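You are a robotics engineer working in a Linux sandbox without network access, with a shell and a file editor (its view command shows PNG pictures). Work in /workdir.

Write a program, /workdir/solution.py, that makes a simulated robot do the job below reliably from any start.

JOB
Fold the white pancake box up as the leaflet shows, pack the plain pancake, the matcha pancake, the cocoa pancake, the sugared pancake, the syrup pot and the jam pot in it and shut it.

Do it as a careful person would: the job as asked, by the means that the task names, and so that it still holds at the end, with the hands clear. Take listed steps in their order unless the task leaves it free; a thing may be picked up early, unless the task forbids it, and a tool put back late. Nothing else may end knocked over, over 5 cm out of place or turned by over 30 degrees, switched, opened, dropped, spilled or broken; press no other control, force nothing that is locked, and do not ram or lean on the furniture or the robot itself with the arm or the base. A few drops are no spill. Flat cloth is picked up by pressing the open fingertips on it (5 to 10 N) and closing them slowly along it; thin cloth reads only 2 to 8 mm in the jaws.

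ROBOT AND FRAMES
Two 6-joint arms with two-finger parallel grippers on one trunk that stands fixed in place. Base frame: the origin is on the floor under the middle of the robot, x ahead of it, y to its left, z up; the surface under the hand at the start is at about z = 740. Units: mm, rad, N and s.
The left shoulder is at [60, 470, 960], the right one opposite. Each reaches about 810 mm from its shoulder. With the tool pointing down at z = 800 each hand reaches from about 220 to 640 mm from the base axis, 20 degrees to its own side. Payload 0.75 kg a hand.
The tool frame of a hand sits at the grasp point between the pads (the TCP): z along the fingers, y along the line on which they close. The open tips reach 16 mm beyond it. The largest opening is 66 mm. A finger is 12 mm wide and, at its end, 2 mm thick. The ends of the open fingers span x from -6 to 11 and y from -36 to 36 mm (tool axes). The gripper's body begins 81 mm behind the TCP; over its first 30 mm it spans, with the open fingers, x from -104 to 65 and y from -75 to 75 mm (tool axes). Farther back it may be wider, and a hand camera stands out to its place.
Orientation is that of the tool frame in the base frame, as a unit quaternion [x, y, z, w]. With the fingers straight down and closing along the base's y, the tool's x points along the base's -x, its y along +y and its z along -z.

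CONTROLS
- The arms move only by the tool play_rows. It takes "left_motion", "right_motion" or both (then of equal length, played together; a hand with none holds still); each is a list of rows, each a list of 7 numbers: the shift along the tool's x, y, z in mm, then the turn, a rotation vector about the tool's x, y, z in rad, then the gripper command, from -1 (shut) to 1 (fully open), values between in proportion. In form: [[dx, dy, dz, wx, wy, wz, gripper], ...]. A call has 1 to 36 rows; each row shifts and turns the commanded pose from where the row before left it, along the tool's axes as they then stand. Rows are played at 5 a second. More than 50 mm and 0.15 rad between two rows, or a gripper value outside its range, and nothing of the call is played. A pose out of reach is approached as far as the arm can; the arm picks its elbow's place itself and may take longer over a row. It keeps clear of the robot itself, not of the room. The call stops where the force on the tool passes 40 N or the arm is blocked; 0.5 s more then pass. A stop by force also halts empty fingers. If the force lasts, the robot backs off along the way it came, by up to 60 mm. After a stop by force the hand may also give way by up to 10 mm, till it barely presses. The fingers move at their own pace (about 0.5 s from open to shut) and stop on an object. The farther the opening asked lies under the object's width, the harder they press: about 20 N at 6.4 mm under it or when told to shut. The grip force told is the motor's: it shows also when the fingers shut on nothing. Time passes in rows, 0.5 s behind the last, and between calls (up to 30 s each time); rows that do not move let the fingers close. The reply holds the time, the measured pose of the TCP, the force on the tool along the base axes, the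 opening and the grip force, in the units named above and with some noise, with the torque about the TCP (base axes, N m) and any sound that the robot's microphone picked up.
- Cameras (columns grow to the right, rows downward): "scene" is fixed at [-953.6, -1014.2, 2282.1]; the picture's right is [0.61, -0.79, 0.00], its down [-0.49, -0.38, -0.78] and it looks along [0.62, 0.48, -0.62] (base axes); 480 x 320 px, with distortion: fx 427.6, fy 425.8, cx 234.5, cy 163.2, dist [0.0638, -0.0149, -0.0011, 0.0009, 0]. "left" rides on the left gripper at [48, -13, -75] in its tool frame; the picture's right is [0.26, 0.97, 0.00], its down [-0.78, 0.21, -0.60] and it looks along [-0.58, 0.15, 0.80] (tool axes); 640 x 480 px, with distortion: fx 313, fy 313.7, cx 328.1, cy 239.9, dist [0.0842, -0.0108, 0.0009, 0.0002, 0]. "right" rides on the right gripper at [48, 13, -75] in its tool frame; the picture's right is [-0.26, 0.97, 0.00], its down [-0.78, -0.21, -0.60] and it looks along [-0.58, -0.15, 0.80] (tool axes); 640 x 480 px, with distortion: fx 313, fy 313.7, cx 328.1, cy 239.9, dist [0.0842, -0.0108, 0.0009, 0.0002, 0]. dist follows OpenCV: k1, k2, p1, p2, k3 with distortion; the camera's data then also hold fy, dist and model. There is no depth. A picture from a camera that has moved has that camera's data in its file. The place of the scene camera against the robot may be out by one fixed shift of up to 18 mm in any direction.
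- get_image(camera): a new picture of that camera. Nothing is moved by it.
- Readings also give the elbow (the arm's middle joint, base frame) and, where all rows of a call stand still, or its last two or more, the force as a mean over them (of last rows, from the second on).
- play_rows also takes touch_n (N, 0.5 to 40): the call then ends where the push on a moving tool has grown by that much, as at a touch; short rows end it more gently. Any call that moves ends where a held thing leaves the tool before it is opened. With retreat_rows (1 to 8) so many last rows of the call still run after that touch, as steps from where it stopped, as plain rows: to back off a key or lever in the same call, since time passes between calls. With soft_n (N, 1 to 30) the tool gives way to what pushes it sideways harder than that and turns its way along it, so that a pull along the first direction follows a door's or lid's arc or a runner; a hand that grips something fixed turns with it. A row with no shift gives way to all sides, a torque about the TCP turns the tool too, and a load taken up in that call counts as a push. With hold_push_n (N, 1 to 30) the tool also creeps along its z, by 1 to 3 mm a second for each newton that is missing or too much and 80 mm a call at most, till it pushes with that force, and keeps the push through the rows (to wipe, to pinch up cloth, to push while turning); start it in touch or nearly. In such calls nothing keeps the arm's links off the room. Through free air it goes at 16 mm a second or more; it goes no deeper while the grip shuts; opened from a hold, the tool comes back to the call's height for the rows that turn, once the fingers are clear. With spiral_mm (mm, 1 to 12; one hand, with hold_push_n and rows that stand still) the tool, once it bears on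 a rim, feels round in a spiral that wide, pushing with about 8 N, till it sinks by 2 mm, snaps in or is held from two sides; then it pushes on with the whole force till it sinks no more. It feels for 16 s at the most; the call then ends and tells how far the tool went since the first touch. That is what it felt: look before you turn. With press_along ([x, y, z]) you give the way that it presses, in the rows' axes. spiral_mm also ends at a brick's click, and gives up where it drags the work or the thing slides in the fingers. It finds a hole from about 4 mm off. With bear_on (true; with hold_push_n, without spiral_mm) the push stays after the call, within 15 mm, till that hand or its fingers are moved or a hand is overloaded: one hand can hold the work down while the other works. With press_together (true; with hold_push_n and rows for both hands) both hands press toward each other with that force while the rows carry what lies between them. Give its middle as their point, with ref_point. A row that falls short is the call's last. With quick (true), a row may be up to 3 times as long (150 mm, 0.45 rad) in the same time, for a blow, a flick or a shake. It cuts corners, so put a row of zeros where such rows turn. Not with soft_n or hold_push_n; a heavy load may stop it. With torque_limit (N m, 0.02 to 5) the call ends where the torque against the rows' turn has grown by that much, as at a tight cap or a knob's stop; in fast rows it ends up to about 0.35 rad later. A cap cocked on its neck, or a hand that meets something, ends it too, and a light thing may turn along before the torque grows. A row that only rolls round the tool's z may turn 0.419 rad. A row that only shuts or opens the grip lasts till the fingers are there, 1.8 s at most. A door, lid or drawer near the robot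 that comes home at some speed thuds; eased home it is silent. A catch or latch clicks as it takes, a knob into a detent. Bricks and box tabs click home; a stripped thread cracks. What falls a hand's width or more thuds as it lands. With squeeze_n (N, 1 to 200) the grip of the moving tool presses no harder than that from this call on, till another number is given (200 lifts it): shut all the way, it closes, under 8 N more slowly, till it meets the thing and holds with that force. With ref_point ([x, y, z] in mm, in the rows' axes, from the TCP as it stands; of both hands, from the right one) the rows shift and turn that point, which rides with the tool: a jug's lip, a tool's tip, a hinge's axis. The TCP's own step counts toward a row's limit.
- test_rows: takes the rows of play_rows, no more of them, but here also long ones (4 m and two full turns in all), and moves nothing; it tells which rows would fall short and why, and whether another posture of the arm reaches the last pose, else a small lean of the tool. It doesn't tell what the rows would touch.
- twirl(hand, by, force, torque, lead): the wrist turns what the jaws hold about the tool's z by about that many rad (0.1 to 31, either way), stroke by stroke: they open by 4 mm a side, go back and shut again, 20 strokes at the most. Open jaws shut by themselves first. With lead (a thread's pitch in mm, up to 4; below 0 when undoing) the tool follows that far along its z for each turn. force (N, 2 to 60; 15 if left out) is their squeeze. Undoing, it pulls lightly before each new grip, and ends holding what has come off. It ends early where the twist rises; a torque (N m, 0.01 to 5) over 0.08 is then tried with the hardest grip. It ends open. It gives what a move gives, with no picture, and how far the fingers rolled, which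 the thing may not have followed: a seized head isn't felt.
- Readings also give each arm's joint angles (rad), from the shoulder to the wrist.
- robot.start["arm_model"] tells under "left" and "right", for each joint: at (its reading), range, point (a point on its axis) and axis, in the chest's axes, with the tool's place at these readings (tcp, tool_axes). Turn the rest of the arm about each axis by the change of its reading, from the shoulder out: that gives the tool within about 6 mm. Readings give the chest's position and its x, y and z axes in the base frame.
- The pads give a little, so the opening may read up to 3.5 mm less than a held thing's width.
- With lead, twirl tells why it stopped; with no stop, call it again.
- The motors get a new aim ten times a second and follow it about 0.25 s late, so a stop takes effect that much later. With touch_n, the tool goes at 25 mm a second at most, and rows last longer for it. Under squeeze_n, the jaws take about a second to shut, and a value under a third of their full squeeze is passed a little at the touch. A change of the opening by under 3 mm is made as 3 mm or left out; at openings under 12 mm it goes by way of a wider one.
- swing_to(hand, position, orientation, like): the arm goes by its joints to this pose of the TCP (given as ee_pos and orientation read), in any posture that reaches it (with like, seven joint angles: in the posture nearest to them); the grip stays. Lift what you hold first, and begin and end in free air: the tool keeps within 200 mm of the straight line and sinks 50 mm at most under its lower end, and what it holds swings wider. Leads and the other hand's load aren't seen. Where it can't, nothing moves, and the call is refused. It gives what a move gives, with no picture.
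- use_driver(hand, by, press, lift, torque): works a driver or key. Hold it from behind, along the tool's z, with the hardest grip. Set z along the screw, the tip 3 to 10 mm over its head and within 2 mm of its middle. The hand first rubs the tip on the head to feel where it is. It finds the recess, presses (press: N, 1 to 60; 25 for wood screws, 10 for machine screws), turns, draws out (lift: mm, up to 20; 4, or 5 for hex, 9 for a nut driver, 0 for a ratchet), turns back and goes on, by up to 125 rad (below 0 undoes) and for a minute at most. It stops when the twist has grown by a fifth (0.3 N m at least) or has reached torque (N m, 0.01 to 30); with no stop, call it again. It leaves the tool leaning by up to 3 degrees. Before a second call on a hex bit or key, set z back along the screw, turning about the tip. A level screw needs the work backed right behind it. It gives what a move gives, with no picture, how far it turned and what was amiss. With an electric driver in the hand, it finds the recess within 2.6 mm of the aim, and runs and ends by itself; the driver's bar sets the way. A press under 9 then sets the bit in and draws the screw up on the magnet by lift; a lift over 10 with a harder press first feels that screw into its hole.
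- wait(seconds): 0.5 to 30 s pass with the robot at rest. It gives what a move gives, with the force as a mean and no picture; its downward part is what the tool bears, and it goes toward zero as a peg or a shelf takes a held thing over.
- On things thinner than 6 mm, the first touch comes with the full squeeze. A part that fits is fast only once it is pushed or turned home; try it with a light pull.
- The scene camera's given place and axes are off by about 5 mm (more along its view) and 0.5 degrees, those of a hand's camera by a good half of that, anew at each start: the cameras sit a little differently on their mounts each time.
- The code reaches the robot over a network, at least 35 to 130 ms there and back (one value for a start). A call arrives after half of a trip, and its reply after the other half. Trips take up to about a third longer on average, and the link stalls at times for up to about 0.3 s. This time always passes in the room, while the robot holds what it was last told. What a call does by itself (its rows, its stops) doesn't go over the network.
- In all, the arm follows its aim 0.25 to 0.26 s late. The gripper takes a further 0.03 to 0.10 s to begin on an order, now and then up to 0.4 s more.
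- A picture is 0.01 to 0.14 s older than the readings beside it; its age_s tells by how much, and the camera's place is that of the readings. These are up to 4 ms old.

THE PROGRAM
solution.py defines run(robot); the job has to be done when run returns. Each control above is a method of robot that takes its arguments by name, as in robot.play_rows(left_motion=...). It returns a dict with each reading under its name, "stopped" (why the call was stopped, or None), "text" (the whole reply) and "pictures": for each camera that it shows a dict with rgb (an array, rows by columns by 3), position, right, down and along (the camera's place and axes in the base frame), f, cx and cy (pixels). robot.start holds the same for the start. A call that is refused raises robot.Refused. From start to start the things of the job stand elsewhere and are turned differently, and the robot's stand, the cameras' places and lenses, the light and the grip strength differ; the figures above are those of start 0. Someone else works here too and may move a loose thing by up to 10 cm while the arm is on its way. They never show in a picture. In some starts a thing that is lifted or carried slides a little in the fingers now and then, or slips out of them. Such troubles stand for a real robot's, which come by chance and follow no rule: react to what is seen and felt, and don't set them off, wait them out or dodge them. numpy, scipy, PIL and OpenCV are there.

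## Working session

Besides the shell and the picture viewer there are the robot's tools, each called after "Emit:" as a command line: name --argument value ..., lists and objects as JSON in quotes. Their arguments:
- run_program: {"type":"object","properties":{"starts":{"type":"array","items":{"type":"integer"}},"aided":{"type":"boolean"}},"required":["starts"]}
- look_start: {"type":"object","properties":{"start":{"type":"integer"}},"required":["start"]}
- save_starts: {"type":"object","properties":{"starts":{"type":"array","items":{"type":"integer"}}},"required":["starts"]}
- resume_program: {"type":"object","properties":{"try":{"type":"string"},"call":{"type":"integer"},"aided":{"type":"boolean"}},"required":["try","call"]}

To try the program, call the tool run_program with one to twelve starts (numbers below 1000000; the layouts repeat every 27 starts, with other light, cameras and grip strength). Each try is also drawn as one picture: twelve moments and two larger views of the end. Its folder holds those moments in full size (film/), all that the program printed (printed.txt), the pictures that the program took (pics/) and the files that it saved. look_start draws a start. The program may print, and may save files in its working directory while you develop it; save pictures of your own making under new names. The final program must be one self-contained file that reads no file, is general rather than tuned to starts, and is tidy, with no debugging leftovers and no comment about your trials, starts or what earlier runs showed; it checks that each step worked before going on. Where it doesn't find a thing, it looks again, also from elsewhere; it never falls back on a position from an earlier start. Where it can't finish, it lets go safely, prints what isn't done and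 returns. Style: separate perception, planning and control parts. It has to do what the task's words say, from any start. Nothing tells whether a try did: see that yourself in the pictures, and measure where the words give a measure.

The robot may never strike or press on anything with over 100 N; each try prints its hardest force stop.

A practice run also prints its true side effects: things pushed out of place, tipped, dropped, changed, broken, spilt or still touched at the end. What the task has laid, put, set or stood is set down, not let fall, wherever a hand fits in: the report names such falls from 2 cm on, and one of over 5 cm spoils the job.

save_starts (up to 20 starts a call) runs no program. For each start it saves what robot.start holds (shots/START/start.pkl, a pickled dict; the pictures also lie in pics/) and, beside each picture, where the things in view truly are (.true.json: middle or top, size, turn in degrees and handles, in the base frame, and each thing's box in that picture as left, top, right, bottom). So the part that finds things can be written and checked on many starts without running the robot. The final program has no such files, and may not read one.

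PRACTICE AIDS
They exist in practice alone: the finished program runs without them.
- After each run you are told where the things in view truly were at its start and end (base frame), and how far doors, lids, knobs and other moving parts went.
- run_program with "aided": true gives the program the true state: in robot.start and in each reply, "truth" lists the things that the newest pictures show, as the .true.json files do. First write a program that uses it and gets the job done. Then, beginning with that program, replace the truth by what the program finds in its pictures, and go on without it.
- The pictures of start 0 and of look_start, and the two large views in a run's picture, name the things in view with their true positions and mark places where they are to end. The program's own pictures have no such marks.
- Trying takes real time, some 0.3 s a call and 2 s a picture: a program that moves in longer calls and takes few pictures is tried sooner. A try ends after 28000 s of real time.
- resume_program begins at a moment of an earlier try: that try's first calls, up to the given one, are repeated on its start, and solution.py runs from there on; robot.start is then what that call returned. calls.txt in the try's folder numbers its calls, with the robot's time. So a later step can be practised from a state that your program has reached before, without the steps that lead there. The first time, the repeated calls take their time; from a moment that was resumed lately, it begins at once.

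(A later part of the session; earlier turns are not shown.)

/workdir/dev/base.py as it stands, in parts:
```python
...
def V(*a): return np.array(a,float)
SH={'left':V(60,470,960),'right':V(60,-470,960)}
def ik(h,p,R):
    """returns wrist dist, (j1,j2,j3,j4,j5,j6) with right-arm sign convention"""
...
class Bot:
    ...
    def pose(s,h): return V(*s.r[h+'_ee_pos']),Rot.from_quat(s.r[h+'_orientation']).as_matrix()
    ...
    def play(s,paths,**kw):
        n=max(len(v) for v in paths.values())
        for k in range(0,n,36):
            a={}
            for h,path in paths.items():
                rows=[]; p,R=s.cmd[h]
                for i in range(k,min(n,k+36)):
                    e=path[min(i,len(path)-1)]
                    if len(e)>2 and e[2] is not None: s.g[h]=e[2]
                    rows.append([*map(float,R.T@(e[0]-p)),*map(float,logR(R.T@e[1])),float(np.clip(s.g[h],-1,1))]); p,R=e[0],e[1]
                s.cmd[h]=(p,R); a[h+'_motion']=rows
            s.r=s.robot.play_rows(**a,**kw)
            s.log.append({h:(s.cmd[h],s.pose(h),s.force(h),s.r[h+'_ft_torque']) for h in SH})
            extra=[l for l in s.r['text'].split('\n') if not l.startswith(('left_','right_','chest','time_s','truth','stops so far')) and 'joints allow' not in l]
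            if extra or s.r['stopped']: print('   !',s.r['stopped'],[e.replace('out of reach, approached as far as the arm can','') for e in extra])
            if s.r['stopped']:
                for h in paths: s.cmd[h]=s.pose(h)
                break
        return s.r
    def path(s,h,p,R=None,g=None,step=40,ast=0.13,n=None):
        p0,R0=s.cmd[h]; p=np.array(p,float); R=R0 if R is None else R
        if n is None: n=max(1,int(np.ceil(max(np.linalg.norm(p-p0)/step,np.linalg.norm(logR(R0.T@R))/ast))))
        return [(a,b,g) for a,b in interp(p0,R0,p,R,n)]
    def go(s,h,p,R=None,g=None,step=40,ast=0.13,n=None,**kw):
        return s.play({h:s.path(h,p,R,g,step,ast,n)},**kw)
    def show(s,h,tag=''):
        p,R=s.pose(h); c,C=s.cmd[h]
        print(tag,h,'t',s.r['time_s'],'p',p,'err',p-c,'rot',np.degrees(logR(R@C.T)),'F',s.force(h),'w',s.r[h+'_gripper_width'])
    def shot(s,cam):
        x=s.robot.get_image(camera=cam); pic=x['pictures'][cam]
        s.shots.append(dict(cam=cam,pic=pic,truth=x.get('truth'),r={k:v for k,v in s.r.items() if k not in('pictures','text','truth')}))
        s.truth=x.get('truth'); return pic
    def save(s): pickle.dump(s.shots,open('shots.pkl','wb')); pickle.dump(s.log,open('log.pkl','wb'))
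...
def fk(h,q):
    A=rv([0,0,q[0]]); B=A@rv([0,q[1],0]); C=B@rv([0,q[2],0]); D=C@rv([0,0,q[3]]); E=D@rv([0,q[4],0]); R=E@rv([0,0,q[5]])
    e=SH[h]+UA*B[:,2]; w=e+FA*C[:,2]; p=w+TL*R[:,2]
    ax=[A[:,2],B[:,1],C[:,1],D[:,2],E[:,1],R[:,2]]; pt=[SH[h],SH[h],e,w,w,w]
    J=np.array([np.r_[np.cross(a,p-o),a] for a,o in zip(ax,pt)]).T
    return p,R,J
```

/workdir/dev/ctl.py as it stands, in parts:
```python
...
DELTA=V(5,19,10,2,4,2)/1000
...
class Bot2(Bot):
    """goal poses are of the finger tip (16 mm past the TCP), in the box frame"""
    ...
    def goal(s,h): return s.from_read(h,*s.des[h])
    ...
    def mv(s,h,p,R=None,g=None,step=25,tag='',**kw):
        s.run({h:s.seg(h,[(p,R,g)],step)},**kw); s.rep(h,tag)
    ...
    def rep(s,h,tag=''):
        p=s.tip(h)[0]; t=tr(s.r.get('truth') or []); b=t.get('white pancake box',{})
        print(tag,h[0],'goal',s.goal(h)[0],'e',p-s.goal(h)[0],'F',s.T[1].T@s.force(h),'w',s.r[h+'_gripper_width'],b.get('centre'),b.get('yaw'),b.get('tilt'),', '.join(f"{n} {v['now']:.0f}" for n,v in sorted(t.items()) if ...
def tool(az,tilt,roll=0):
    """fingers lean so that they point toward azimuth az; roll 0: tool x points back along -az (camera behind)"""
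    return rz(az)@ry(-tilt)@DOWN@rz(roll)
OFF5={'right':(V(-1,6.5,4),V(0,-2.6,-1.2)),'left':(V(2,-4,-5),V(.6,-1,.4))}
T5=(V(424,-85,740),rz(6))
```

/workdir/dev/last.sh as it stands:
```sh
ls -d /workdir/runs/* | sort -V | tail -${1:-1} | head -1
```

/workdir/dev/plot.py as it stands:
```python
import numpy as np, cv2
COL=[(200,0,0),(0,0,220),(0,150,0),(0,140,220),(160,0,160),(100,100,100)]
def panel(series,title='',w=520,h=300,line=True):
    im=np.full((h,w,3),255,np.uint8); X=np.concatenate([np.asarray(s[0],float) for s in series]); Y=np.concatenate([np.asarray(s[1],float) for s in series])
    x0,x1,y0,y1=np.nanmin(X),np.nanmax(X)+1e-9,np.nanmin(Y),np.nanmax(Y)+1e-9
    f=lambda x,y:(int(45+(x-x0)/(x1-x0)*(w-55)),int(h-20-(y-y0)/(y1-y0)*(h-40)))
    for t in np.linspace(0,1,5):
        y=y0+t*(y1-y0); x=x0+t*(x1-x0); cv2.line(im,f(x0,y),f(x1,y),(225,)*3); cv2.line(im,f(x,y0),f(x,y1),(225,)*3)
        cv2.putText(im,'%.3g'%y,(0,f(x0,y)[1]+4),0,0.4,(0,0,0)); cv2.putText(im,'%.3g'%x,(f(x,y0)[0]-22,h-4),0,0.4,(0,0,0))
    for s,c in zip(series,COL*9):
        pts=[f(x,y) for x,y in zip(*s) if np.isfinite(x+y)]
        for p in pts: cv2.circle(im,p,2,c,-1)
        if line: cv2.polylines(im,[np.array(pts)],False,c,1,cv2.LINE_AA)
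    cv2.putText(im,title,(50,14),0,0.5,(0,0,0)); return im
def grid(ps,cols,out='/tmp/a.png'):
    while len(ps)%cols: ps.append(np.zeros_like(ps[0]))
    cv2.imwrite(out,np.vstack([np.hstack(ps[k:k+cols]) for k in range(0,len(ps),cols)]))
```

```bash
cd /workdir; cd $(sh dev/last.sh); cut -c1-300 log.txt | tr -s ' '
```

```text
 c [ 420. -500. 900.] m [ 414.9 -495.4 899.4] dq [ 3 -10 17 18 1 -10] F [-4.1 0.3 0.5] [0.03, 0.17, 0.02] tau [ 0. 0.2 1.5 -0. 1. -0. ]
 c [ 420. -500. 790.] m [ 424.9 -498.2 797.1] dq [ -4 -9 -18 28 24 -22] F [0.9 0.2 1.6] [-0.01, 0.18, 0.0] tau [ 0.1 -0.6 -0.5 0. 0. 0. ]
 c [ 420. -500. 770.] m [ 425.5 -497.6 775.2] dq [ -2 -5 -19 30 19 -23] F [ 1.7 -0.3 3.3] [0.01, 0.16, 0.0] tau [-0.1 -1.4 -1.2 -0. -0.2 0. ]
 c [ 420. -500. 760.] m [ 424.7 -497.6 764. ] dq [ -2 -4 -15 31 14 -25] F [1.7 0.6 2.1] [-0.02, 0.17, 0.03] tau [ 0.3 -0.9 -0.9 0.1 -0.2 -0. ]
 c [ 420. -500. 755.] m [ 424.5 -497. 758.7] dq [ -1 -4 -14 32 13 -26] F [ 1.5 -1.1 1.9] [-0.02, 0.13, 0.05] tau [-0.3 -0.9 -0.9 -0.2 -0.2 -0. ]
 c [ 420. -500. 750.] m [ 424.3 -496.4 755.5] dq [ 1 -9 -12 32 17 -25] F [-0.5 -2.5 9.4] [-0.01, 0.29, 0.03] tau [-0.9 -3.1 -1.2 -0.3 0.3 -0. ]
 c [ 420. -500. 746.] m [ 424.4 -496.5 755.4] dq [ 1 -21 -10 29 25 -22] F [-6.7 -2.9 21.2] [0.01, 0.45, -0.02] tau [-1.3 -6. -0.4 -0.4 1.7 0. ]
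 c [ 420. -500. 742.] m [ 424.6 -496.7 755.2] dq [ 1 -32 -9 29 33 -23] F [-12.1 -2.3 33.3] [-0.01, 0.64, 0.0] tau [-1.2 -9.1 0.1 -0.4 2.9 0. ]
still c [ 420. -500. 742.] m [ 424.6 -496.7 755.2] dq [ 1 -33 -7 30 30 -24] F [-11.4 -2.3 35.5] [-0.03, 0.63, 0.0] tau [ -1.1 -10.1 -0.6 -0.4 2.8 0. ]
still c [ 420. -500. 742.] m [ 424.6 -496.7 755.2] dq [ 1 -33 -7 30 30 -24] F [-11.6 -1.8 35.4] [-0.03, 0.61, 0.04] tau [ -0.9 -10. -0.5 -0.4 2.8 -0. ]
 c [ 420. -496. 742.] m [ 424.6 -496.8 755.2] dq [-11 -32 -9 30 30 -35] F [-10.7 -4.9 36.9] [-0.03, 0.66, 0.06] tau [ -2. -10.7 -1.3 -0.7 2.6 -0. ]
 ! stopped in row 1 (right hand): the force on the tool passed its limit at 44 N (the readings are from after the stop); the commanded pose is now the measured one ['stopped in row 1 (right hand): the force on the tool passed its limit at 44 N (the readings are from after the stop); the commanded 
 c [ 424.8 -497.5 755.6] m [ 424.8 -497.5 755.6] dq [0 0 0 0 0 0] F [ 0.3 -1. 4.2] [-0.04, 0.13, 0.02] tau [-0.3 -1.5 -0.8 -0.1 0. -0. ]
 c [ 424.8 -505.5 755.6] m [ 424.3 -503.5 755.6] dq [ 2 -2 4 11 -3 -9] F [0.5 1. 0.5] [0.0, -0.03, 0.0] tau [ 0.4 -0.3 -0.3 0.1 -0.1 -0. ]
 c [ 420.8 -505.5 755.6] m [ 424.1 -504.3 755.5] dq [ 2 4 -8 8 -1 -5] F [ 7. -0.3 4.6] [0.03, 0.13, 0.02] tau [ 0.2 -3. -3.8 0.1 -1.3 -0. ]
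 c [ 416.8 -505.5 755.6] m [ 421.9 -504.6 755.4] dq [ 1 7 -13 9 -3 -8] F [ 9.3 -0.2 2.8] [0.01, 0.06, 0.02] tau [ 0.3 -2.9 -4.6 0.1 -1.8 -0. ]
 c [ 424.8 -505.5 755.6] m [ 423.1 -504.5 756.9] dq [ -1 -9 12 12 -8 -13] F [-3.5 0.8 0.3] [-0.03, -0.12, 0.0] tau [ 0.2 0.5 1.4 0. 0.6 -0. ]
 c [ 424.8 -505.5 759.6] m [ 421.5 -504.5 756.9] dq [ -1 3 10 10 -8 -12] F [-3. 0.9 -0.3] [-0.01, -0.18, 0.0] tau [ 0.2 0.6 1.2 0.1 0.4 -0. ]
 c [ 424.8 -505.5 763.6] m [ 419.6 -504.5 757.4] dq [ -2 12 11 12 -10 -12] F [-1.7 0.6 -1.6] [-0.04, -0.16, -0.02] tau [0.1 0.8 0.9 0. 0.2 0. ]
 c [ 424.8 -505.5 767.6] m [ 418.5 -504.3 757.4] dq [ -2 23 10 10 -12 -8] F [-0.6 0.4 -3.1] [-0.02, -0.15, -0.02] tau [ 0.1 1.1 0.7 0. -0. 0. ]
 c [ 424.8 -505.5 771.6] m [ 417.5 -504.4 759.8] dq [ -2 28 9 9 -10 -8] F [ 0.2 1.1 -3.3] [-0.03, -0.18, -0.03] tau [ 0.4 1. 0.4 0.1 -0.2 0. ]
 c [ 424.8 -505.5 775.6] m [ 418.6 -504.1 764.2] dq [ -1 26 10 10 -16 -6] F [ 0.1 0.5 -4.5] [0.0, -0.18, -0.01] tau [ 0.2 1.4 0.6 0.1 -0.2 0. ]
 c [ 424.8 -505.5 779.6] m [ 418.5 -504.1 768.9] dq [ -1 25 9 9 -11 -5] F [ 0.9 -1.2 -3.3] [0.01, -0.15, -0.02] tau [-0.4 0.8 -0. -0.1 -0.4 0. ]
 c [ 424.8 -505.5 783.6] m [ 419.4 -503.9 773.4] dq [ -1 23 10 10 -14 -5] F [ 1.4 -0.4 -2.3] [0.01, -0.17, -0.02] tau [-0.1 0.4 -0.4 0. -0.5 0. ]
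 c [ 424.8 -505.5 787.6] m [ 418.8 -504. 777.2] dq [ -1 23 11 10 -13 -5] F [ 0.6 -0.3 -4. ] [0.03, -0.13, -0.02] tau [-0.1 1.2 0.3 0. -0.3 0. ]
 c [ 424.8 -505.5 807.6] m [ 418.7 -504. 796.4] dq [ -1 25 11 8 -11 -5] F [-0.9 0.4 -4. ] [0.02, -0.09, -0.01] tau [0.1 1.5 1.1 0.1 0.1 0. ]
 ! stopped in row 17 (right hand): the force on the tool changed by as much as was asked; the commanded pose now lies on the row's line, as far along as the tool got ["stopped in row 17 (right hand): the force on the tool changed by as much as was asked; the commanded pose now lies on the row's li
touch c [ 424.4 -502.6 755.6] m [ 424.4 -502.6 755.6] dq [0 0 0 0 0 0] F [-2. 0.7 4. ] [0.03, -0.09, -0.04] tau [ 0.1 -1.1 0.1 0.1 0.3 0. ]
stopped in row 17 (right hand): the force on the tool changed by as much as was asked; the commanded pose now lies on the row's line, as far along as the tool got
still c [ 424.4 -502.6 755.6] m [ 424.3 -502.6 755.7] dq [0 0 0 0 0 0] F [-2. -0.1 1.5] [-0.03, -0.12, 0.0] tau [-0.1 -0.3 0.5 -0. 0.3 -0. ]
push c [ 424.4 -502.6 755.6] m [ 424.9 -502.7 755.6] dq [ 1 0 0 -3 -2 4] F [-0.7 0.3 4.8] [-0.01, -0.11, 0.0] tau [ 0.1 -1.7 -0.6 0. 0. -0. ]
still c [ 424.4 -502.6 755.6] m [ 424.9 -502.6 755.6] dq [ 1 0 0 -3 -2 4] F [-1. 0.3 1.9] [-0.02, -0.11, 0.01] tau [ 0.1 -0.6 0. 0. 0.1 -0. ]
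push c [ 424.4 -532.6 755.6] m [ 424.6 -530.5 755.8] dq [ 5 -4 7 3 -11 5] F [-4.1 1.1 2.3] [-0.01, -0.13, -0.08] tau [ 0.1 -0.1 1.3 0.1 0.7 0.1]
still c [ 424.4 -532.6 755.6] m [ 424.8 -530.6 755.8] dq [ 5 -3 6 3 -11 5] F [-3.4 0.5 1.4] [0.01, -0.12, -0.02] tau [-0. 0.1 1.2 0. 0.6 0. ]
 c [ 420. -500. 820.] m [ 418.6 -501.8 807.2] dq [ -5 34 3 -1 -25 -2] F [ 4.1 -1.3 -2.9] [0.02, -0.14, -0.04] tau [-0.4 0.3 -1.3 -0.1 -1. 0. ]
 c [ 420. -500. 790.] m [ 423.1 -501.3 792.4] dq [-2 -4 -4 -1 -4 -1] F [ 0.3 -0.1 2.6] [0.0, 0.13, -0.01] tau [-0. -0.9 -0.5 -0. 0. 0. ]
```

```bash
cd /workdir; python3 - <<'EOF'
s=open('dev/base.py').read()
s=s.replace("'time_s','truth','stops so far'))","'time_s','truth','stops so far','stopped in'))")
s=s.replace("if extra or s.r['stopped']: print('   !',s.r['stopped'],","if extra or (s.r['stopped'] and 'as was asked' not in s.r['stopped']): print('   !',s.r['stopped'],")
s=s.replace("            a={}\n","            a={}; c0=dict(s.cmd)\n")
s=s.replace("                for h in paths: s.cmd[h]=s.pose(h)\n","""                for h in paths:
                    if 'row\\'s line' in s.r['stopped']:
                        d=s.cmd[h][0]-c0[h][0]; t=(s.pose(h)[0]-c0[h][0])@d/max(d@d,1e-9); s.cmd[h]=(c0[h][0]+t*d,s.cmd[h][1])
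                    else: s.cmd[h]=s.pose(h)
""")
open('dev/base.py','w').write(s)
s=open('dev/ctl.py').read()
s=s.replace("def tool(","""    def retrim(s,h,n=1):
        for i in range(n):
            e=s.des[h][0]-s.pose(h)[0]
            if np.linalg.norm(e)<1.2: break
            g=s.goal(h); s.sync(h); s.mv(h,g[0],g[1],tag=' trim')
    def sync(s,h):
        p=s.pose(h)[0]; R=s.des[h][1]; s.des[h]=(p,R)
        x=fk(h,ik(h,p,R)[1])[2]@(s.dir[h]*DELTA-V(0,.006,0,0,0,0)); s.trim[h]=s.cmd[h][0]-p-x[:3]
    def touch(s,h,d=(0,0,-30),n=3):
        s.go(h,s.cmd[h][0]+s.T[1]@V(*d),step=3,touch_n=n); s.sync(h); s.rep(h,'touch')
    def along(s,h): return [float(x) for x in s.cmd[h][1].T@V(0,0,-1)]
    def bear(s,h,n):
        s.go(h,s.cmd[h][0],n=6,hold_push_n=n,bear_on=True,press_along=s.along(h)); s.rep(h,'bear')
    def slide(s,h,d,n=1.5,step=3,**kw):
        s.mv(h,s.goal(h)[0]+d,step=step,hold_push_n=n,press_along=s.along(h),tag='slide',**kw)
def tool(""")
open('dev/ctl.py','w').write(s)
EOF
cat > solution.py <<'EOF'
import sys; sys.path.insert(0,'/workdir/dev')
from ctl import *
def run(robot):
    b=Bot2(robot,T5,OFF5)
    RR=tool(0,10,-90); RL=tool(-70,30)
    b.mv('right',(-132,-50,100),RR,66)
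    b.mv('left',(20,60,60),RL,0)
    b.mv('left',(20,60,25)); b.touch('left'); b.bear('left',10)
    b.mv('right',(-132,-50,25)); b.touch('right')
    b.shot('right')
    for i in range(4): b.slide('right',V(5,0,0))
    b.shot('right'); b.shot('left')
    for u,z in ((-111,14),(-108,20),(-102,27),(-90,33),(-72,36)): b.mv('right',(u,-50,z),step=5)
    b.shot('right'); b.shot('left')
    for u in (-105,-62,-100,-52,-95,-42,-90): b.mv('right',(u,-50,36),step=10)
    b.shot('right'); b.shot('left')
    robot.wait(seconds=10); b.mv('right',(-90,-50,100))
    b.shot('scene')
    b.save()
EOF
```

```text
(no output)
```

Emit:
run_program --starts '[5]' --aided true

```text
start 5: the program ran to its end; ended at 50 s after 33 calls; force stops 0; side effects: pancake box is still touched; picture: runs/011_start5/film.png
truly, at the start (base frame, mm): white pancake box middle [424.0, -85.0, 741.0], turned -174.0 degrees; plain pancake middle [354.0, 323.0, 756.0], turned 93.0 degrees; white pancake box inside top [424.0, -87.0, 743.0], turned -174.0 degrees; matcha pancake middle [358.0, 237.0, 756.0], turned 173.0 degrees; cocoa pancake middle [444.0, 327.0, 756.0], turned -107.0 degrees; sugared pancake middle [448.0, 242.0, 756.0], turned -27.0 degrees; syrup pot middle [533.0, 332.0, 756.0], turned -87.0 degrees; jam pot middle [538.0, 246.0, 756.0], turned -87.0 degrees; steel tray middle [448.0, 285.0, 746.0], turned -87.0 degrees; white pancake box right front ear middle [286.0, 8.0, 741.0], turned to -0.0 degrees (shut 90.0, open 0.0); white pancake box right side middle [297.0, -99.0, 741.0], turned to 0.0 degrees (shut 90.0, open 0.0); white pancake box front wall middle [413.0, 22.0, 741.0], turned to -0.0 degrees (shut 90.0, open 0.0); white pancake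 box wall top middle [410.0, 52.0, 741.0], turned to -0.0 degrees (shut 90.0, open 0.0); white pancake box inner wall middle [407.0, 81.0, 741.0], turned to -0.0 degrees (shut 90.0, open 0.0); white pancake box right back ear middle [308.0, -206.0, 741.0], turned to 0.0 degrees (shut 90.0, open 0.0); white pancake box back wall middle [436.0, -193.0, 741.0], turned to -0.0 degrees (shut 90.0, open 0.0)
truly, at the end (base frame, mm): white pancake box middle [428.0, -91.0, 741.0], turned -174.0 degrees; plain pancake middle [354.0, 323.0, 756.0], turned 93.0 degrees; white pancake box inside top [428.0, -92.0, 743.0], turned -174.0 degrees; matcha pancake middle [358.0, 237.0, 756.0], turned 173.0 degrees; cocoa pancake middle [444.0, 327.0, 756.0], turned -107.0 degrees; sugared pancake middle [448.0, 242.0, 756.0], turned -27.0 degrees; syrup pot middle [533.0, 332.0, 756.0], turned -87.0 degrees; jam pot middle [538.0, 246.0, 756.0], turned -87.0 degrees; white pancake box front wall middle [417.0, 17.0, 742.0], turned to 0.0 degrees (shut 90.0, open 0.0); white pancake box wall top middle [415.0, 47.0, 742.0], turned to -0.0 degrees (shut 90.0, open 0.0); white pancake box inner wall middle [412.0, 76.0, 742.0], turned to -0.0 degrees (shut 90.0, open 0.0); white pancake box left front ear middle [545.0, 29.0, 742.0], turned to 0.0 degrees (shut 90.0, open 0.0); white pancake box right side middle [300.0, -103.0, 741.0], turned to 0.0 degrees (shut 90.0, open 0.0); white pancake box right back ear middle [311.0, -210.0, 742.0], turned to 0.0 degrees (shut 90.0, open 0.0); white pancake box left side middle [555.0, -78.0, 742.0], turned to 0.0 degrees (shut 90.0, open 0.0); white pancake box right front ear middle [290.0, 4.0, 742.0], turned to 0.0 degrees (shut 90.0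, open 0.0)
truly, parts that move: white pancake box right front ear turns from 90 (shut) to 0 (open) degrees: -0 at the start, -0 to -0 on the way, 0 at the end; white pancake box right side turns from 90 (shut) to 0 (open) degrees: 0 at the start, 0 to 0 on the way, 0 at the end; white pancake box front wall turns from 90 (shut) to 0 (open) degrees: -0 at the start, -0 to -0 on the way, 0 at the end; white pancake box wall top turns from 90 (shut) to 0 (open) degrees: -0 at the start, -0 to -0 on the way, -0 at the end; white pancake box inner wall turns from 90 (shut) to 0 (open) degrees: -0 at the start, -0 to -0 on the way, -0 at the end; white pancake box right back ear turns from 90 (shut) to 0 (open) degrees: 0 at the start, 0 to 0 on the way, 0 at the end; white pancake box back wall turns from 90 (shut) to 0 (open) degrees: -0 at the start, -0 to -0 on the way, -0 at the end; white pancake box right lid wing turns from 90 (shut) to 0 (open) degrees: 0 at the start, 0 to 0 on the way, 0 at the end
```

```bash
cd /workdir; cd $(sh dev/last.sh); cut -c1-300 log.txt | tr -s ' '
```

```text
 r goal [-132. -50. 100.] e [ 0.2 -2.6 -0.6] F [0.9 2.1 0.8] w 66.0 [424.0, -85.0, 741.0] -174.0 0 
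 l goal [20. 60. 60.] e [-0.2 0.7 -3.5] F [-4.2 4.3 1.9] w 0.0 [424.0, -85.0, 741.0] -174.0 0 
 l goal [20. 60. 25.] e [-2.2 1.6 -7.5] F [-1.4 2.7 1.4] w 0.0 [424.0, -85.0, 741.0] -174.0 0 
touch l goal [18. 62.5 4.7] e [-0.1 0.3 -0.2] F [ 1.7 -2.2 1.7] w 0.0 [425.0, -86.0, 741.0] -174.0 0 
bear l goal [18. 62.5 4.7] e [ 2.5 -4.4 -0.2] F [-4.1 6.5 12. ] w 0.0 [426.0, -88.0, 741.0] -174.0 0 
 r goal [-132. -50. 25.] e [-0.4 -2.4 2. ] F [0.3 1.4 2.5] w 66.0 [426.0, -88.0, 741.0] -174.0 0 
touch r goal [-133.5 -54.1 9.5] e [-0.2 -0.1 -0. ] F [-2.6 -1.9 0. ] w 66.0 [427.0, -89.0, 741.0] -174.0 0 
slide r goal [-128.5 -54.1 9.5] e [3.3 5.4 5.3] F [-3. -3.6 -0.2] w 66.0 [427.0, -89.0, 741.0] -174.0 0 
slide r goal [-123.5 -54.1 9.5] e [3.6 5.5 4.8] F [-3.1 -2.6 1.4] w 66.0 [427.0, -89.0, 741.0] -174.0 0 
slide r goal [-118.5 -54.1 9.5] e [4.4 5.8 3.4] F [-2.2 -3.7 2.1] w 66.0 [427.0, -89.0, 741.0] -174.0 0 
slide r goal [-113.5 -54.1 9.5] e [2.4 6.3 3. ] F [-4.1 -2.6 3.7] w 66.0 [427.0, -89.0, 741.0] -174.0 0 
 r goal [-111. -50. 14.] e [4.7 7.3 3.4] F [-2.9 -3.7 -0.4] w 66.0 [427.0, -89.0, 741.0] -174.0 0 
 r goal [-108. -50. 20.] e [3.9 5.2 1.6] F [-0.3 0.3 -3.3] w 66.0 [427.0, -89.0, 741.0] -174.0 0 
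 r goal [-102. -50. 27.] e [3.3 5.1 0.6] F [-0.6 -0.1 -3. ] w 66.0 [427.0, -89.0, 741.0] -174.0 0 
 r goal [-90. -50. 33.] e [3.2 5.8 2.1] F [-3.4 -4.1 0.8] w 66.0 [427.0, -90.0, 741.0] -174.0 0 
 r goal [-72. -50. 36.] e [3.4 4.8 1.5] F [-4. -2.7 1.2] w 66.0 [427.0, -90.0, 741.0] -174.0 0 
 r goal [-105. -50. 36.] e [ 1.1 4.4 -0.8] F [ 3.6 3.6 -2.4] w 66.0 [427.0, -90.0, 741.0] -174.0 0 
 r goal [-62. -50. 36.] e [ 2.1 5.7 -0.1] F [-4.2 -3.3 1.5] w 66.0 [427.0, -90.0, 741.0] -174.0 0 
 r goal [-100. -50. 36.] e [0.3 4.4 0.4] F [ 3.9 4.9 -2.1] w 66.0 [427.0, -90.0, 741.0] -174.0 0 
 r goal [-52. -50. 36.] e [2.9 5.1 3. ] F [-3.5 -3.4 0.8] w 66.0 [428.0, -90.0, 741.0] -174.0 0 
 r goal [-95. -50. 36.] e [-0. 4.2 0.5] F [ 4.2 3.1 -3. ] w 66.0 [428.0, -90.0, 741.0] -174.0 0 
 r goal [-42. -50. 36.] e [2.7 5.2 1.9] F [-3.8 -3.1 1.2] w 66.0 [428.0, -90.0, 741.0] -174.0 0 
 r goal [-90. -50. 36.] e [0.8 5.7 0. ] F [ 4.4 3.8 -2. ] w 66.0 [428.0, -90.0, 741.0] -174.0 0 
 r goal [-90. -50. 100.] e [1.6 8.2 1.4] F [-0.5 -0.7 -4.3] w 66.0 [428.0, -91.0, 741.0] -174.0 0 
```

```bash
cd /workdir; cat > solution.py <<'EOF'
import sys; sys.path.insert(0,'/workdir/dev')
from ctl import *
def run(robot):
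    b=Bot(robot); rng=np.random.default_rng(0)
    sg={'left':1,'right':-1}
    for h in SH:
        p=V(380,230*sg[h],950); R=tool(-45*sg[h],10)
        b.r=robot.swing_to(hand=h,position=list(p),orientation=list(Rot.from_matrix(R).as_quat())); b.cmd[h]=(p,R); b.show(h); print([l for l in b.r['text'].split('\n') if not l.startswith(('left_','right_','truth'))])
    def both(f,**kw):
        pa={h:b.path(h,*f[h],**kw) for h in SH}; n=max(map(len,pa.values())); b.play({h:b.path(h,*f[h],n=n) for h in SH})
    def pick(h):
        while 1:
            p,R=V(rng.uniform(300,650),rng.uniform(150,300)*sg[h],rng.uniform(820,900)),tool(-sg[h]*rng.uniform(0,90),rng.uniform(0,35),rng.uniform(-30,30))
            if h=='left' and p[0]>520: p[1]+=100
            if h=='right' and p[0]>520: p[1]-=200
            if ik(h,p,R)[0]<575: return p,R
    for i in range(25):
        both({h:pick(h) for h in SH})
        for k in range(2):
            both({h:(b.cmd[h][0]+rng.uniform(-1,1,3)*V(18,18,22),) for h in SH},step=5)
    b.save()
EOF
```

```text
(no output)
```

Emit:
run_program --starts '[5,8,23]' --aided true

```text
start 5: the program ran to its end; ended at 139 s after 77 calls; force stops 0; side effects: none; picture: runs/012_start5/film.png
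truly, at the start (base frame, mm): white pancake box middle [424.0, -85.0, 741.0], turned -174.0 degrees; plain pancake middle [354.0, 323.0, 756.0], turned 93.0 degrees; white pancake box inside top [424.0, -87.0, 743.0], turned -174.0 degrees; matcha pancake middle [358.0, 237.0, 756.0], turned 173.0 degrees; cocoa pancake middle [444.0, 327.0, 756.0], turned -107.0 degrees; sugared pancake middle [448.0, 242.0, 756.0], turned -27.0 degrees; syrup pot middle [533.0, 332.0, 756.0], turned -87.0 degrees; jam pot middle [538.0, 246.0, 756.0], turned -87.0 degrees; steel tray middle [448.0, 285.0, 746.0], turned -87.0 degrees; white pancake box right front ear middle [286.0, 8.0, 741.0], turned to -0.0 degrees (shut 90.0, open 0.0); white pancake box right side middle [297.0, -99.0, 741.0], turned to 0.0 degrees (shut 90.0, open 0.0); white pancake box front wall middle [413.0, 22.0, 741.0], turned to -0.0 degrees (shut 90.0, open 0.0); white pancake box wall top middle [410.0, 52.0, 741.0], turned to -0.0 degrees (shut 90.0, open 0.0); white pancake box inner wall middle [407.0, 81.0, 741.0], turned to -0.0 degrees (shut 90.0, open 0.0); white pancake box right back ear middle [308.0, -206.0, 741.0], turned to 0.0 degrees (shut 90.0, open 0.0); white pancake box back wall middle [436.0, -193.0, 741.0], turned to -0.0 degrees (shut 90.0, open 0.0)
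truly, at the end (base frame, mm): white pancake box middle [424.0, -85.0, 741.0], turned -174.0 degrees; plain pancake middle [354.0, 323.0, 756.0], turned 93.0 degrees; white pancake box inside top [424.0, -87.0, 743.0], turned -174.0 degrees; matcha pancake middle [377.0, 261.0, 756.0], turned 173.0 degrees; cocoa pancake middle [444.0, 327.0, 756.0], turned -107.0 degrees; sugared pancake middle [448.0, 242.0, 756.0], turned -27.0 degrees; syrup pot middle [533.0, 332.0, 756.0], turned -87.0 degrees; jam pot middle [538.0, 246.0, 756.0], turned -87.0 degrees; white pancake box right back ear middle [308.0, -206.0, 741.0], turned to 0.0 degrees (shut 90.0, open 0.0); white pancake box right side middle [297.0, -99.0, 741.0], turned to 0.0 degrees (shut 90.0, open 0.0); white pancake box back wall middle [436.0, -193.0, 741.0], turned to -0.0 degrees (shut 90.0, open 0.0); steel tray middle [448.0, 285.0, 746.0], turned -87.0 degrees; white pancake box right lid wing middle [330.0, -311.0, 741.0], turned to 0.0 degrees (shut 90.0, open 0.0); white pancake box lid middle [446.0, -295.0, 741.0], turned to 0.0 degrees (shut 90.0, open 0.0); white pancake box inner wall middle [407.0, 81.0, 741.0], turned to -0.0 degrees (shut 90.0, open 0.0); white pancake box right front ear middle [286.0, 8.0, 741.0], turned to -0.0 degrees (shut 90.0, open 0.0)
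truly, parts that move: white pancake box right front ear turns from 90 (shut) to 0 (open) degrees: -0 at the start, -0 to -0 on the way, -0 at the end; white pancake box right side turns from 90 (shut) to 0 (open) degrees: 0 at the start, 0 to 0 on the way, 0 at the end; white pancake box front wall turns from 90 (shut) to 0 (open) degrees: -0 at the start, -0 to -0 on the way, -0 at the end; white pancake box wall top turns from 90 (shut) to 0 (open) degrees: -0 at the start, -0 to -0 on the way, -0 at the end; white pancake box inner wall turns from 90 (shut) to 0 (open) degrees: -0 at the start, -0 to -0 on the way, -0 at the end; white pancake box right back ear turns from 90 (shut) to 0 (open) degrees: 0 at the start, 0 to 0 on the way, 0 at the end; white pancake box back wall turns from 90 (shut) to 0 (open) degrees: -0 at the start, -0 to -0 on the way, -0 at the end; white pancake box left front ear turns from 90 (shut) to 0 (open) degrees: -0 at the start, -0 to -0 on the way, -0 at the end

start 8: the program ran to its end; ended at 138 s after 77 calls; force stops 0; side effects: none; picture: runs/012_start8/film.png
truly, at the start (base frame, mm): white pancake box middle [459.0, -165.0, 741.0], turned -170.0 degrees; plain pancake middle [581.0, 218.0, 756.0], turned -111.0 degrees; white pancake box inside top [460.0, -167.0, 743.0], turned -170.0 degrees; matcha pancake middle [612.0, 298.0, 756.0], turned -31.0 degrees; cocoa pancake middle [497.0, 251.0, 756.0], turned 49.0 degrees; sugared pancake middle [528.0, 331.0, 756.0], turned 129.0 degrees; syrup pot middle [413.0, 283.0, 756.0], turned 69.0 degrees; jam pot middle [444.0, 364.0, 756.0], turned 69.0 degrees; steel tray middle [511.0, 292.0, 746.0], turned 69.0 degrees; white pancake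 box right front ear middle [315.0, -81.0, 741.0], turned to -0.0 degrees (shut 90.0, open 0.0); white pancake box right side middle [333.0, -187.0, 741.0], turned to 0.0 degrees (shut 90.0, open 0.0); white pancake box wall top middle [436.0, -29.0, 741.0], turned to -0.0 degrees (shut 90.0, open 0.0); white pancake box inner wall middle [431.0, 0.0, 741.0], turned to -0.0 degrees (shut 90.0, open 0.0); white pancake box front wall middle [441.0, -59.0, 741.0], turned to -0.0 degrees (shut 90.0, open 0.0); white pancake box right back ear middle [352.0, -293.0, 741.0], turned to 0.0 degrees (shut 90.0, open 0.0); white pancake box left front ear middle [567.0, -37.0, 741.0], turned to -0.0 degrees (shut 90.0, open 0.0)
truly, at the end (base frame, mm): white pancake box middle [459.0, -165.0, 741.0], turned -170.0 degrees; plain pancake middle [581.0, 218.0, 756.0], turned -111.0 degrees; white pancake box inside top [460.0, -167.0, 743.0], turned -170.0 degrees; matcha pancake middle [612.0, 298.0, 756.0], turned -31.0 degrees; cocoa pancake middle [497.0, 251.0, 756.0], turned 49.0 degrees; sugared pancake middle [528.0, 331.0, 756.0], turned 129.0 degrees; syrup pot middle [413.0, 283.0, 756.0], turned 69.0 degrees; jam pot middle [444.0, 364.0, 756.0], turned 69.0 degrees; white pancake box right side middle [333.0, -187.0, 741.0], turned to 0.0 degrees (shut 90.0, open 0.0); white pancake box right front ear middle [315.0, -81.0, 741.0], turned to -0.0 degrees (shut 90.0, open 0.0); white pancake box right back ear middle [352.0, -293.0, 741.0], turned to 0.0 degrees (shut 90.0, open 0.0); white pancake box front wall middle [441.0, -59.0, 741.0], turned to -0.0 degrees (shut 90.0, open 0.0); white pancake box wall top middle [436.0, -29.0, 741.0], turned to -0.0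 degrees (shut 90.0, open 0.0); white pancake box back wall middle [478.0, -272.0, 741.0], turned to -0.0 degrees (shut 90.0, open 0.0); steel tray middle [511.0, 292.0, 746.0], turned 69.0 degrees; white pancake box inner wall middle [431.0, 0.0, 741.0], turned to -0.0 degrees (shut 90.0, open 0.0)
truly, parts that move: white pancake box right front ear turns from 90 (shut) to 0 (open) degrees: -0 at the start, -0 to -0 on the way, -0 at the end; white pancake box right side turns from 90 (shut) to 0 (open) degrees: 0 at the start, 0 to 0 on the way, 0 at the end; white pancake box wall top turns from 90 (shut) to 0 (open) degrees: -0 at the start, -0 to -0 on the way, -0 at the end; white pancake box inner wall turns from 90 (shut) to 0 (open) degrees: -0 at the start, -0 to -0 on the way, -0 at the end; white pancake box front wall turns from 90 (shut) to 0 (open) degrees: -0 at the start, -0 to -0 on the way, -0 at the end; white pancake box right back ear turns from 90 (shut) to 0 (open) degrees: 0 at the start, 0 to 0 on the way, 0 at the end; white pancake box left front ear turns from 90 (shut) to 0 (open) degrees: -0 at the start, -0 to -0 on the way, -0 at the end; white pancake box back wall turns from 90 (shut) to 0 (open) degrees: -0 at the start, -0 to -0 on the way, -0 at the end

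start 23: the program ran to its end; ended at 140 s after 77 calls; force stops 0; side effects: none; picture: runs/012_start23/film.png
truly, at the start (base frame, mm): white pancake box middle [449.0, -184.0, 741.0], turned -173.0 degrees; plain pancake middle [307.0, 221.0, 756.0], turned 116.0 degrees; white pancake box inside top [449.0, -185.0, 743.0], turned -173.0 degrees; matcha pancake middle [345.0, 143.0, 756.0], turned -164.0 degrees; cocoa pancake middle [388.0, 260.0, 756.0], turned -84.0 degrees; sugared pancake middle [425.0, 183.0, 756.0], turned -4.0 degrees; syrup pot middle [468.0, 300.0, 756.0], turned -64.0 degrees; jam pot middle [506.0, 223.0, 756.0], turned -64.0 degrees; white pancake box right front ear middle [309.0, -92.0, 741.0], turned to -0.0 degrees (shut 90.0, open 0.0); white pancake box front wall middle [436.0, -76.0, 741.0], turned to -0.0 degrees (shut 90.0, open 0.0); white pancake box wall top middle [432.0, -47.0, 741.0], turned to -0.0 degrees (shut 90.0, open 0.0); white pancake box inner wall middle [429.0, -17.0, 741.0], turned to -0.0 degrees (shut 90.0, open 0.0); white pancake box right side middle [322.0, -199.0, 741.0], turned to 0.0 degrees (shut 90.0, open 0.0); white pancake box left front ear middle [563.0, -62.0, 741.0], turned to -0.0 degrees (shut 90.0, open 0.0); white pancake box right back ear middle [335.0, -306.0, 741.0], turned to 0.0 degrees (shut 90.0, open 0.0); white pancake box back wall middle [462.0, -291.0, 741.0], turned to -0.0 degrees (shut 90.0, open 0.0)
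truly, at the end (base frame, mm): white pancake box middle [449.0, -184.0, 741.0], turned -173.0 degrees; plain pancake middle [307.0, 221.0, 756.0], turned 116.0 degrees; white pancake box inside top [449.0, -185.0, 743.0], turned -173.0 degrees; matcha pancake middle [345.0, 143.0, 756.0], turned -164.0 degrees; cocoa pancake middle [388.0, 260.0, 756.0], turned -84.0 degrees; sugared pancake middle [425.0, 183.0, 756.0], turned -4.0 degrees; syrup pot middle [468.0, 300.0, 756.0], turned -64.0 degrees; jam pot middle [506.0, 223.0, 756.0], turned -64.0 degrees; white pancake box right side middle [322.0, -199.0, 741.0], turned to 0.0 degrees (shut 90.0, open 0.0); steel tray middle [408.0, 222.0, 746.0], turned -64.0 degrees; white pancake box right front ear middle [309.0, -92.0, 741.0], turned to -0.0 degrees (shut 90.0, open 0.0); white pancake box right back ear middle [335.0, -306.0, 741.0], turned to 0.0 degrees (shut 90.0, open 0.0); white pancake box front wall middle [436.0, -76.0, 741.0], turned to -0.0 degrees (shut 90.0, open 0.0); white pancake box wall top middle [432.0, -47.0, 741.0], turned to -0.0 degrees (shut 90.0, open 0.0); white pancake box back wall middle [462.0, -291.0, 741.0], turned to -0.0 degrees (shut 90.0, open 0.0); white pancake box inner wall middle [429.0, -17.0, 741.0], turned to -0.0 degrees (shut 90.0, open 0.0)
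truly, parts that move: white pancake box right front ear turns from 90 (shut) to 0 (open) degrees: -0 at the start, -0 to -0 on the way, -0 at the end; white pancake box front wall turns from 90 (shut) to 0 (open) degrees: -0 at the start, -0 to -0 on the way, -0 at the end; white pancake box wall top turns from 90 (shut) to 0 (open) degrees: -0 at the start, -0 to -0 on the way, -0 at the end; white pancake box inner wall turns from 90 (shut) to 0 (open) degrees: -0 at the start, -0 to -0 on the way, -0 at the end; white pancake box right side turns from 90 (shut) to 0 (open) degrees: 0 at the start, 0 to 0 on the way, 0 at the end; white pancake box left front ear turns from 90 (shut) to 0 (open) degrees: -0 at the start, -0 to -0 on the way, -0 at the end; white pancake box right back ear turns from 90 (shut) to 0 (open) degrees: 0 at the start, 0 to 0 on the way, 0 at the end; white pancake box back wall turns from 90 (shut) to 0 (open) degrees: -0 at the start, -0 to -0 on the way, -0 at the end
```

```bash
cd /workdir/dev; cat $(sh last.sh)/log.txt | cut -c1-300 | head; python3 - <<'EOF'
from base import *
from plot import *
import glob
ps=[]
for f in sorted(glob.glob('../runs/*/log.pkl'))[-3:]:
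  D=pickle.load(open(f,'rb'))
  for h in SH:
    qc=np.array([ik(h,*d[h][0])[1] for d in D]); qm=np.array([ik(h,*d[h][1])[1] for d in D])
    lead=(qc-qm)[1:]*1000; mv=np.diff(qm,axis=0); q=qm[1:]
    r=(306*np.sin(q[:,1])+200*np.sin(q[:,1]+q[:,2]))
    for j in (0,1,2,4):
        a=mv[:,j]>0.008; c=mv[:,j]<-0.008
        ps.append(panel([(r[a],lead[a,j]),(r[c],lead[c,j])],f'{f[8:18]} {h} j{j+1}',390,200,False))
grid(ps,4)
EOF
```

```text
 left t 1.4 p [380.4 230.8 950.1] err [0.4 0.8 0.1] rot [0.2 0.4 0.5] F [ 0.8 -0.1  3.2] w 66.0
['time_s: 1.4', 'chest position: [-0.1, 0.0, 960.1]', 'chest axes: [[1.0, 0.0, 0.0], [0.0, 1.0, 0.0], [0.0, 0.0, 1.0]]']
 right t 3.0 p [ 379.2 -229.   936.3] err [ -0.8   1.  -13.7] rot [-1.1  1.7 -0.2] F [ 4.6  3.6 -0.1] w 66.0
['time_s: 3.0', 'chest position: [-0.1, 0.0, 960.1]', 'chest axes: [[1.0, 0.0, 0.0], [0.0, 1.0, 0.0], [0.0, 0.0, 1.0]]']
```

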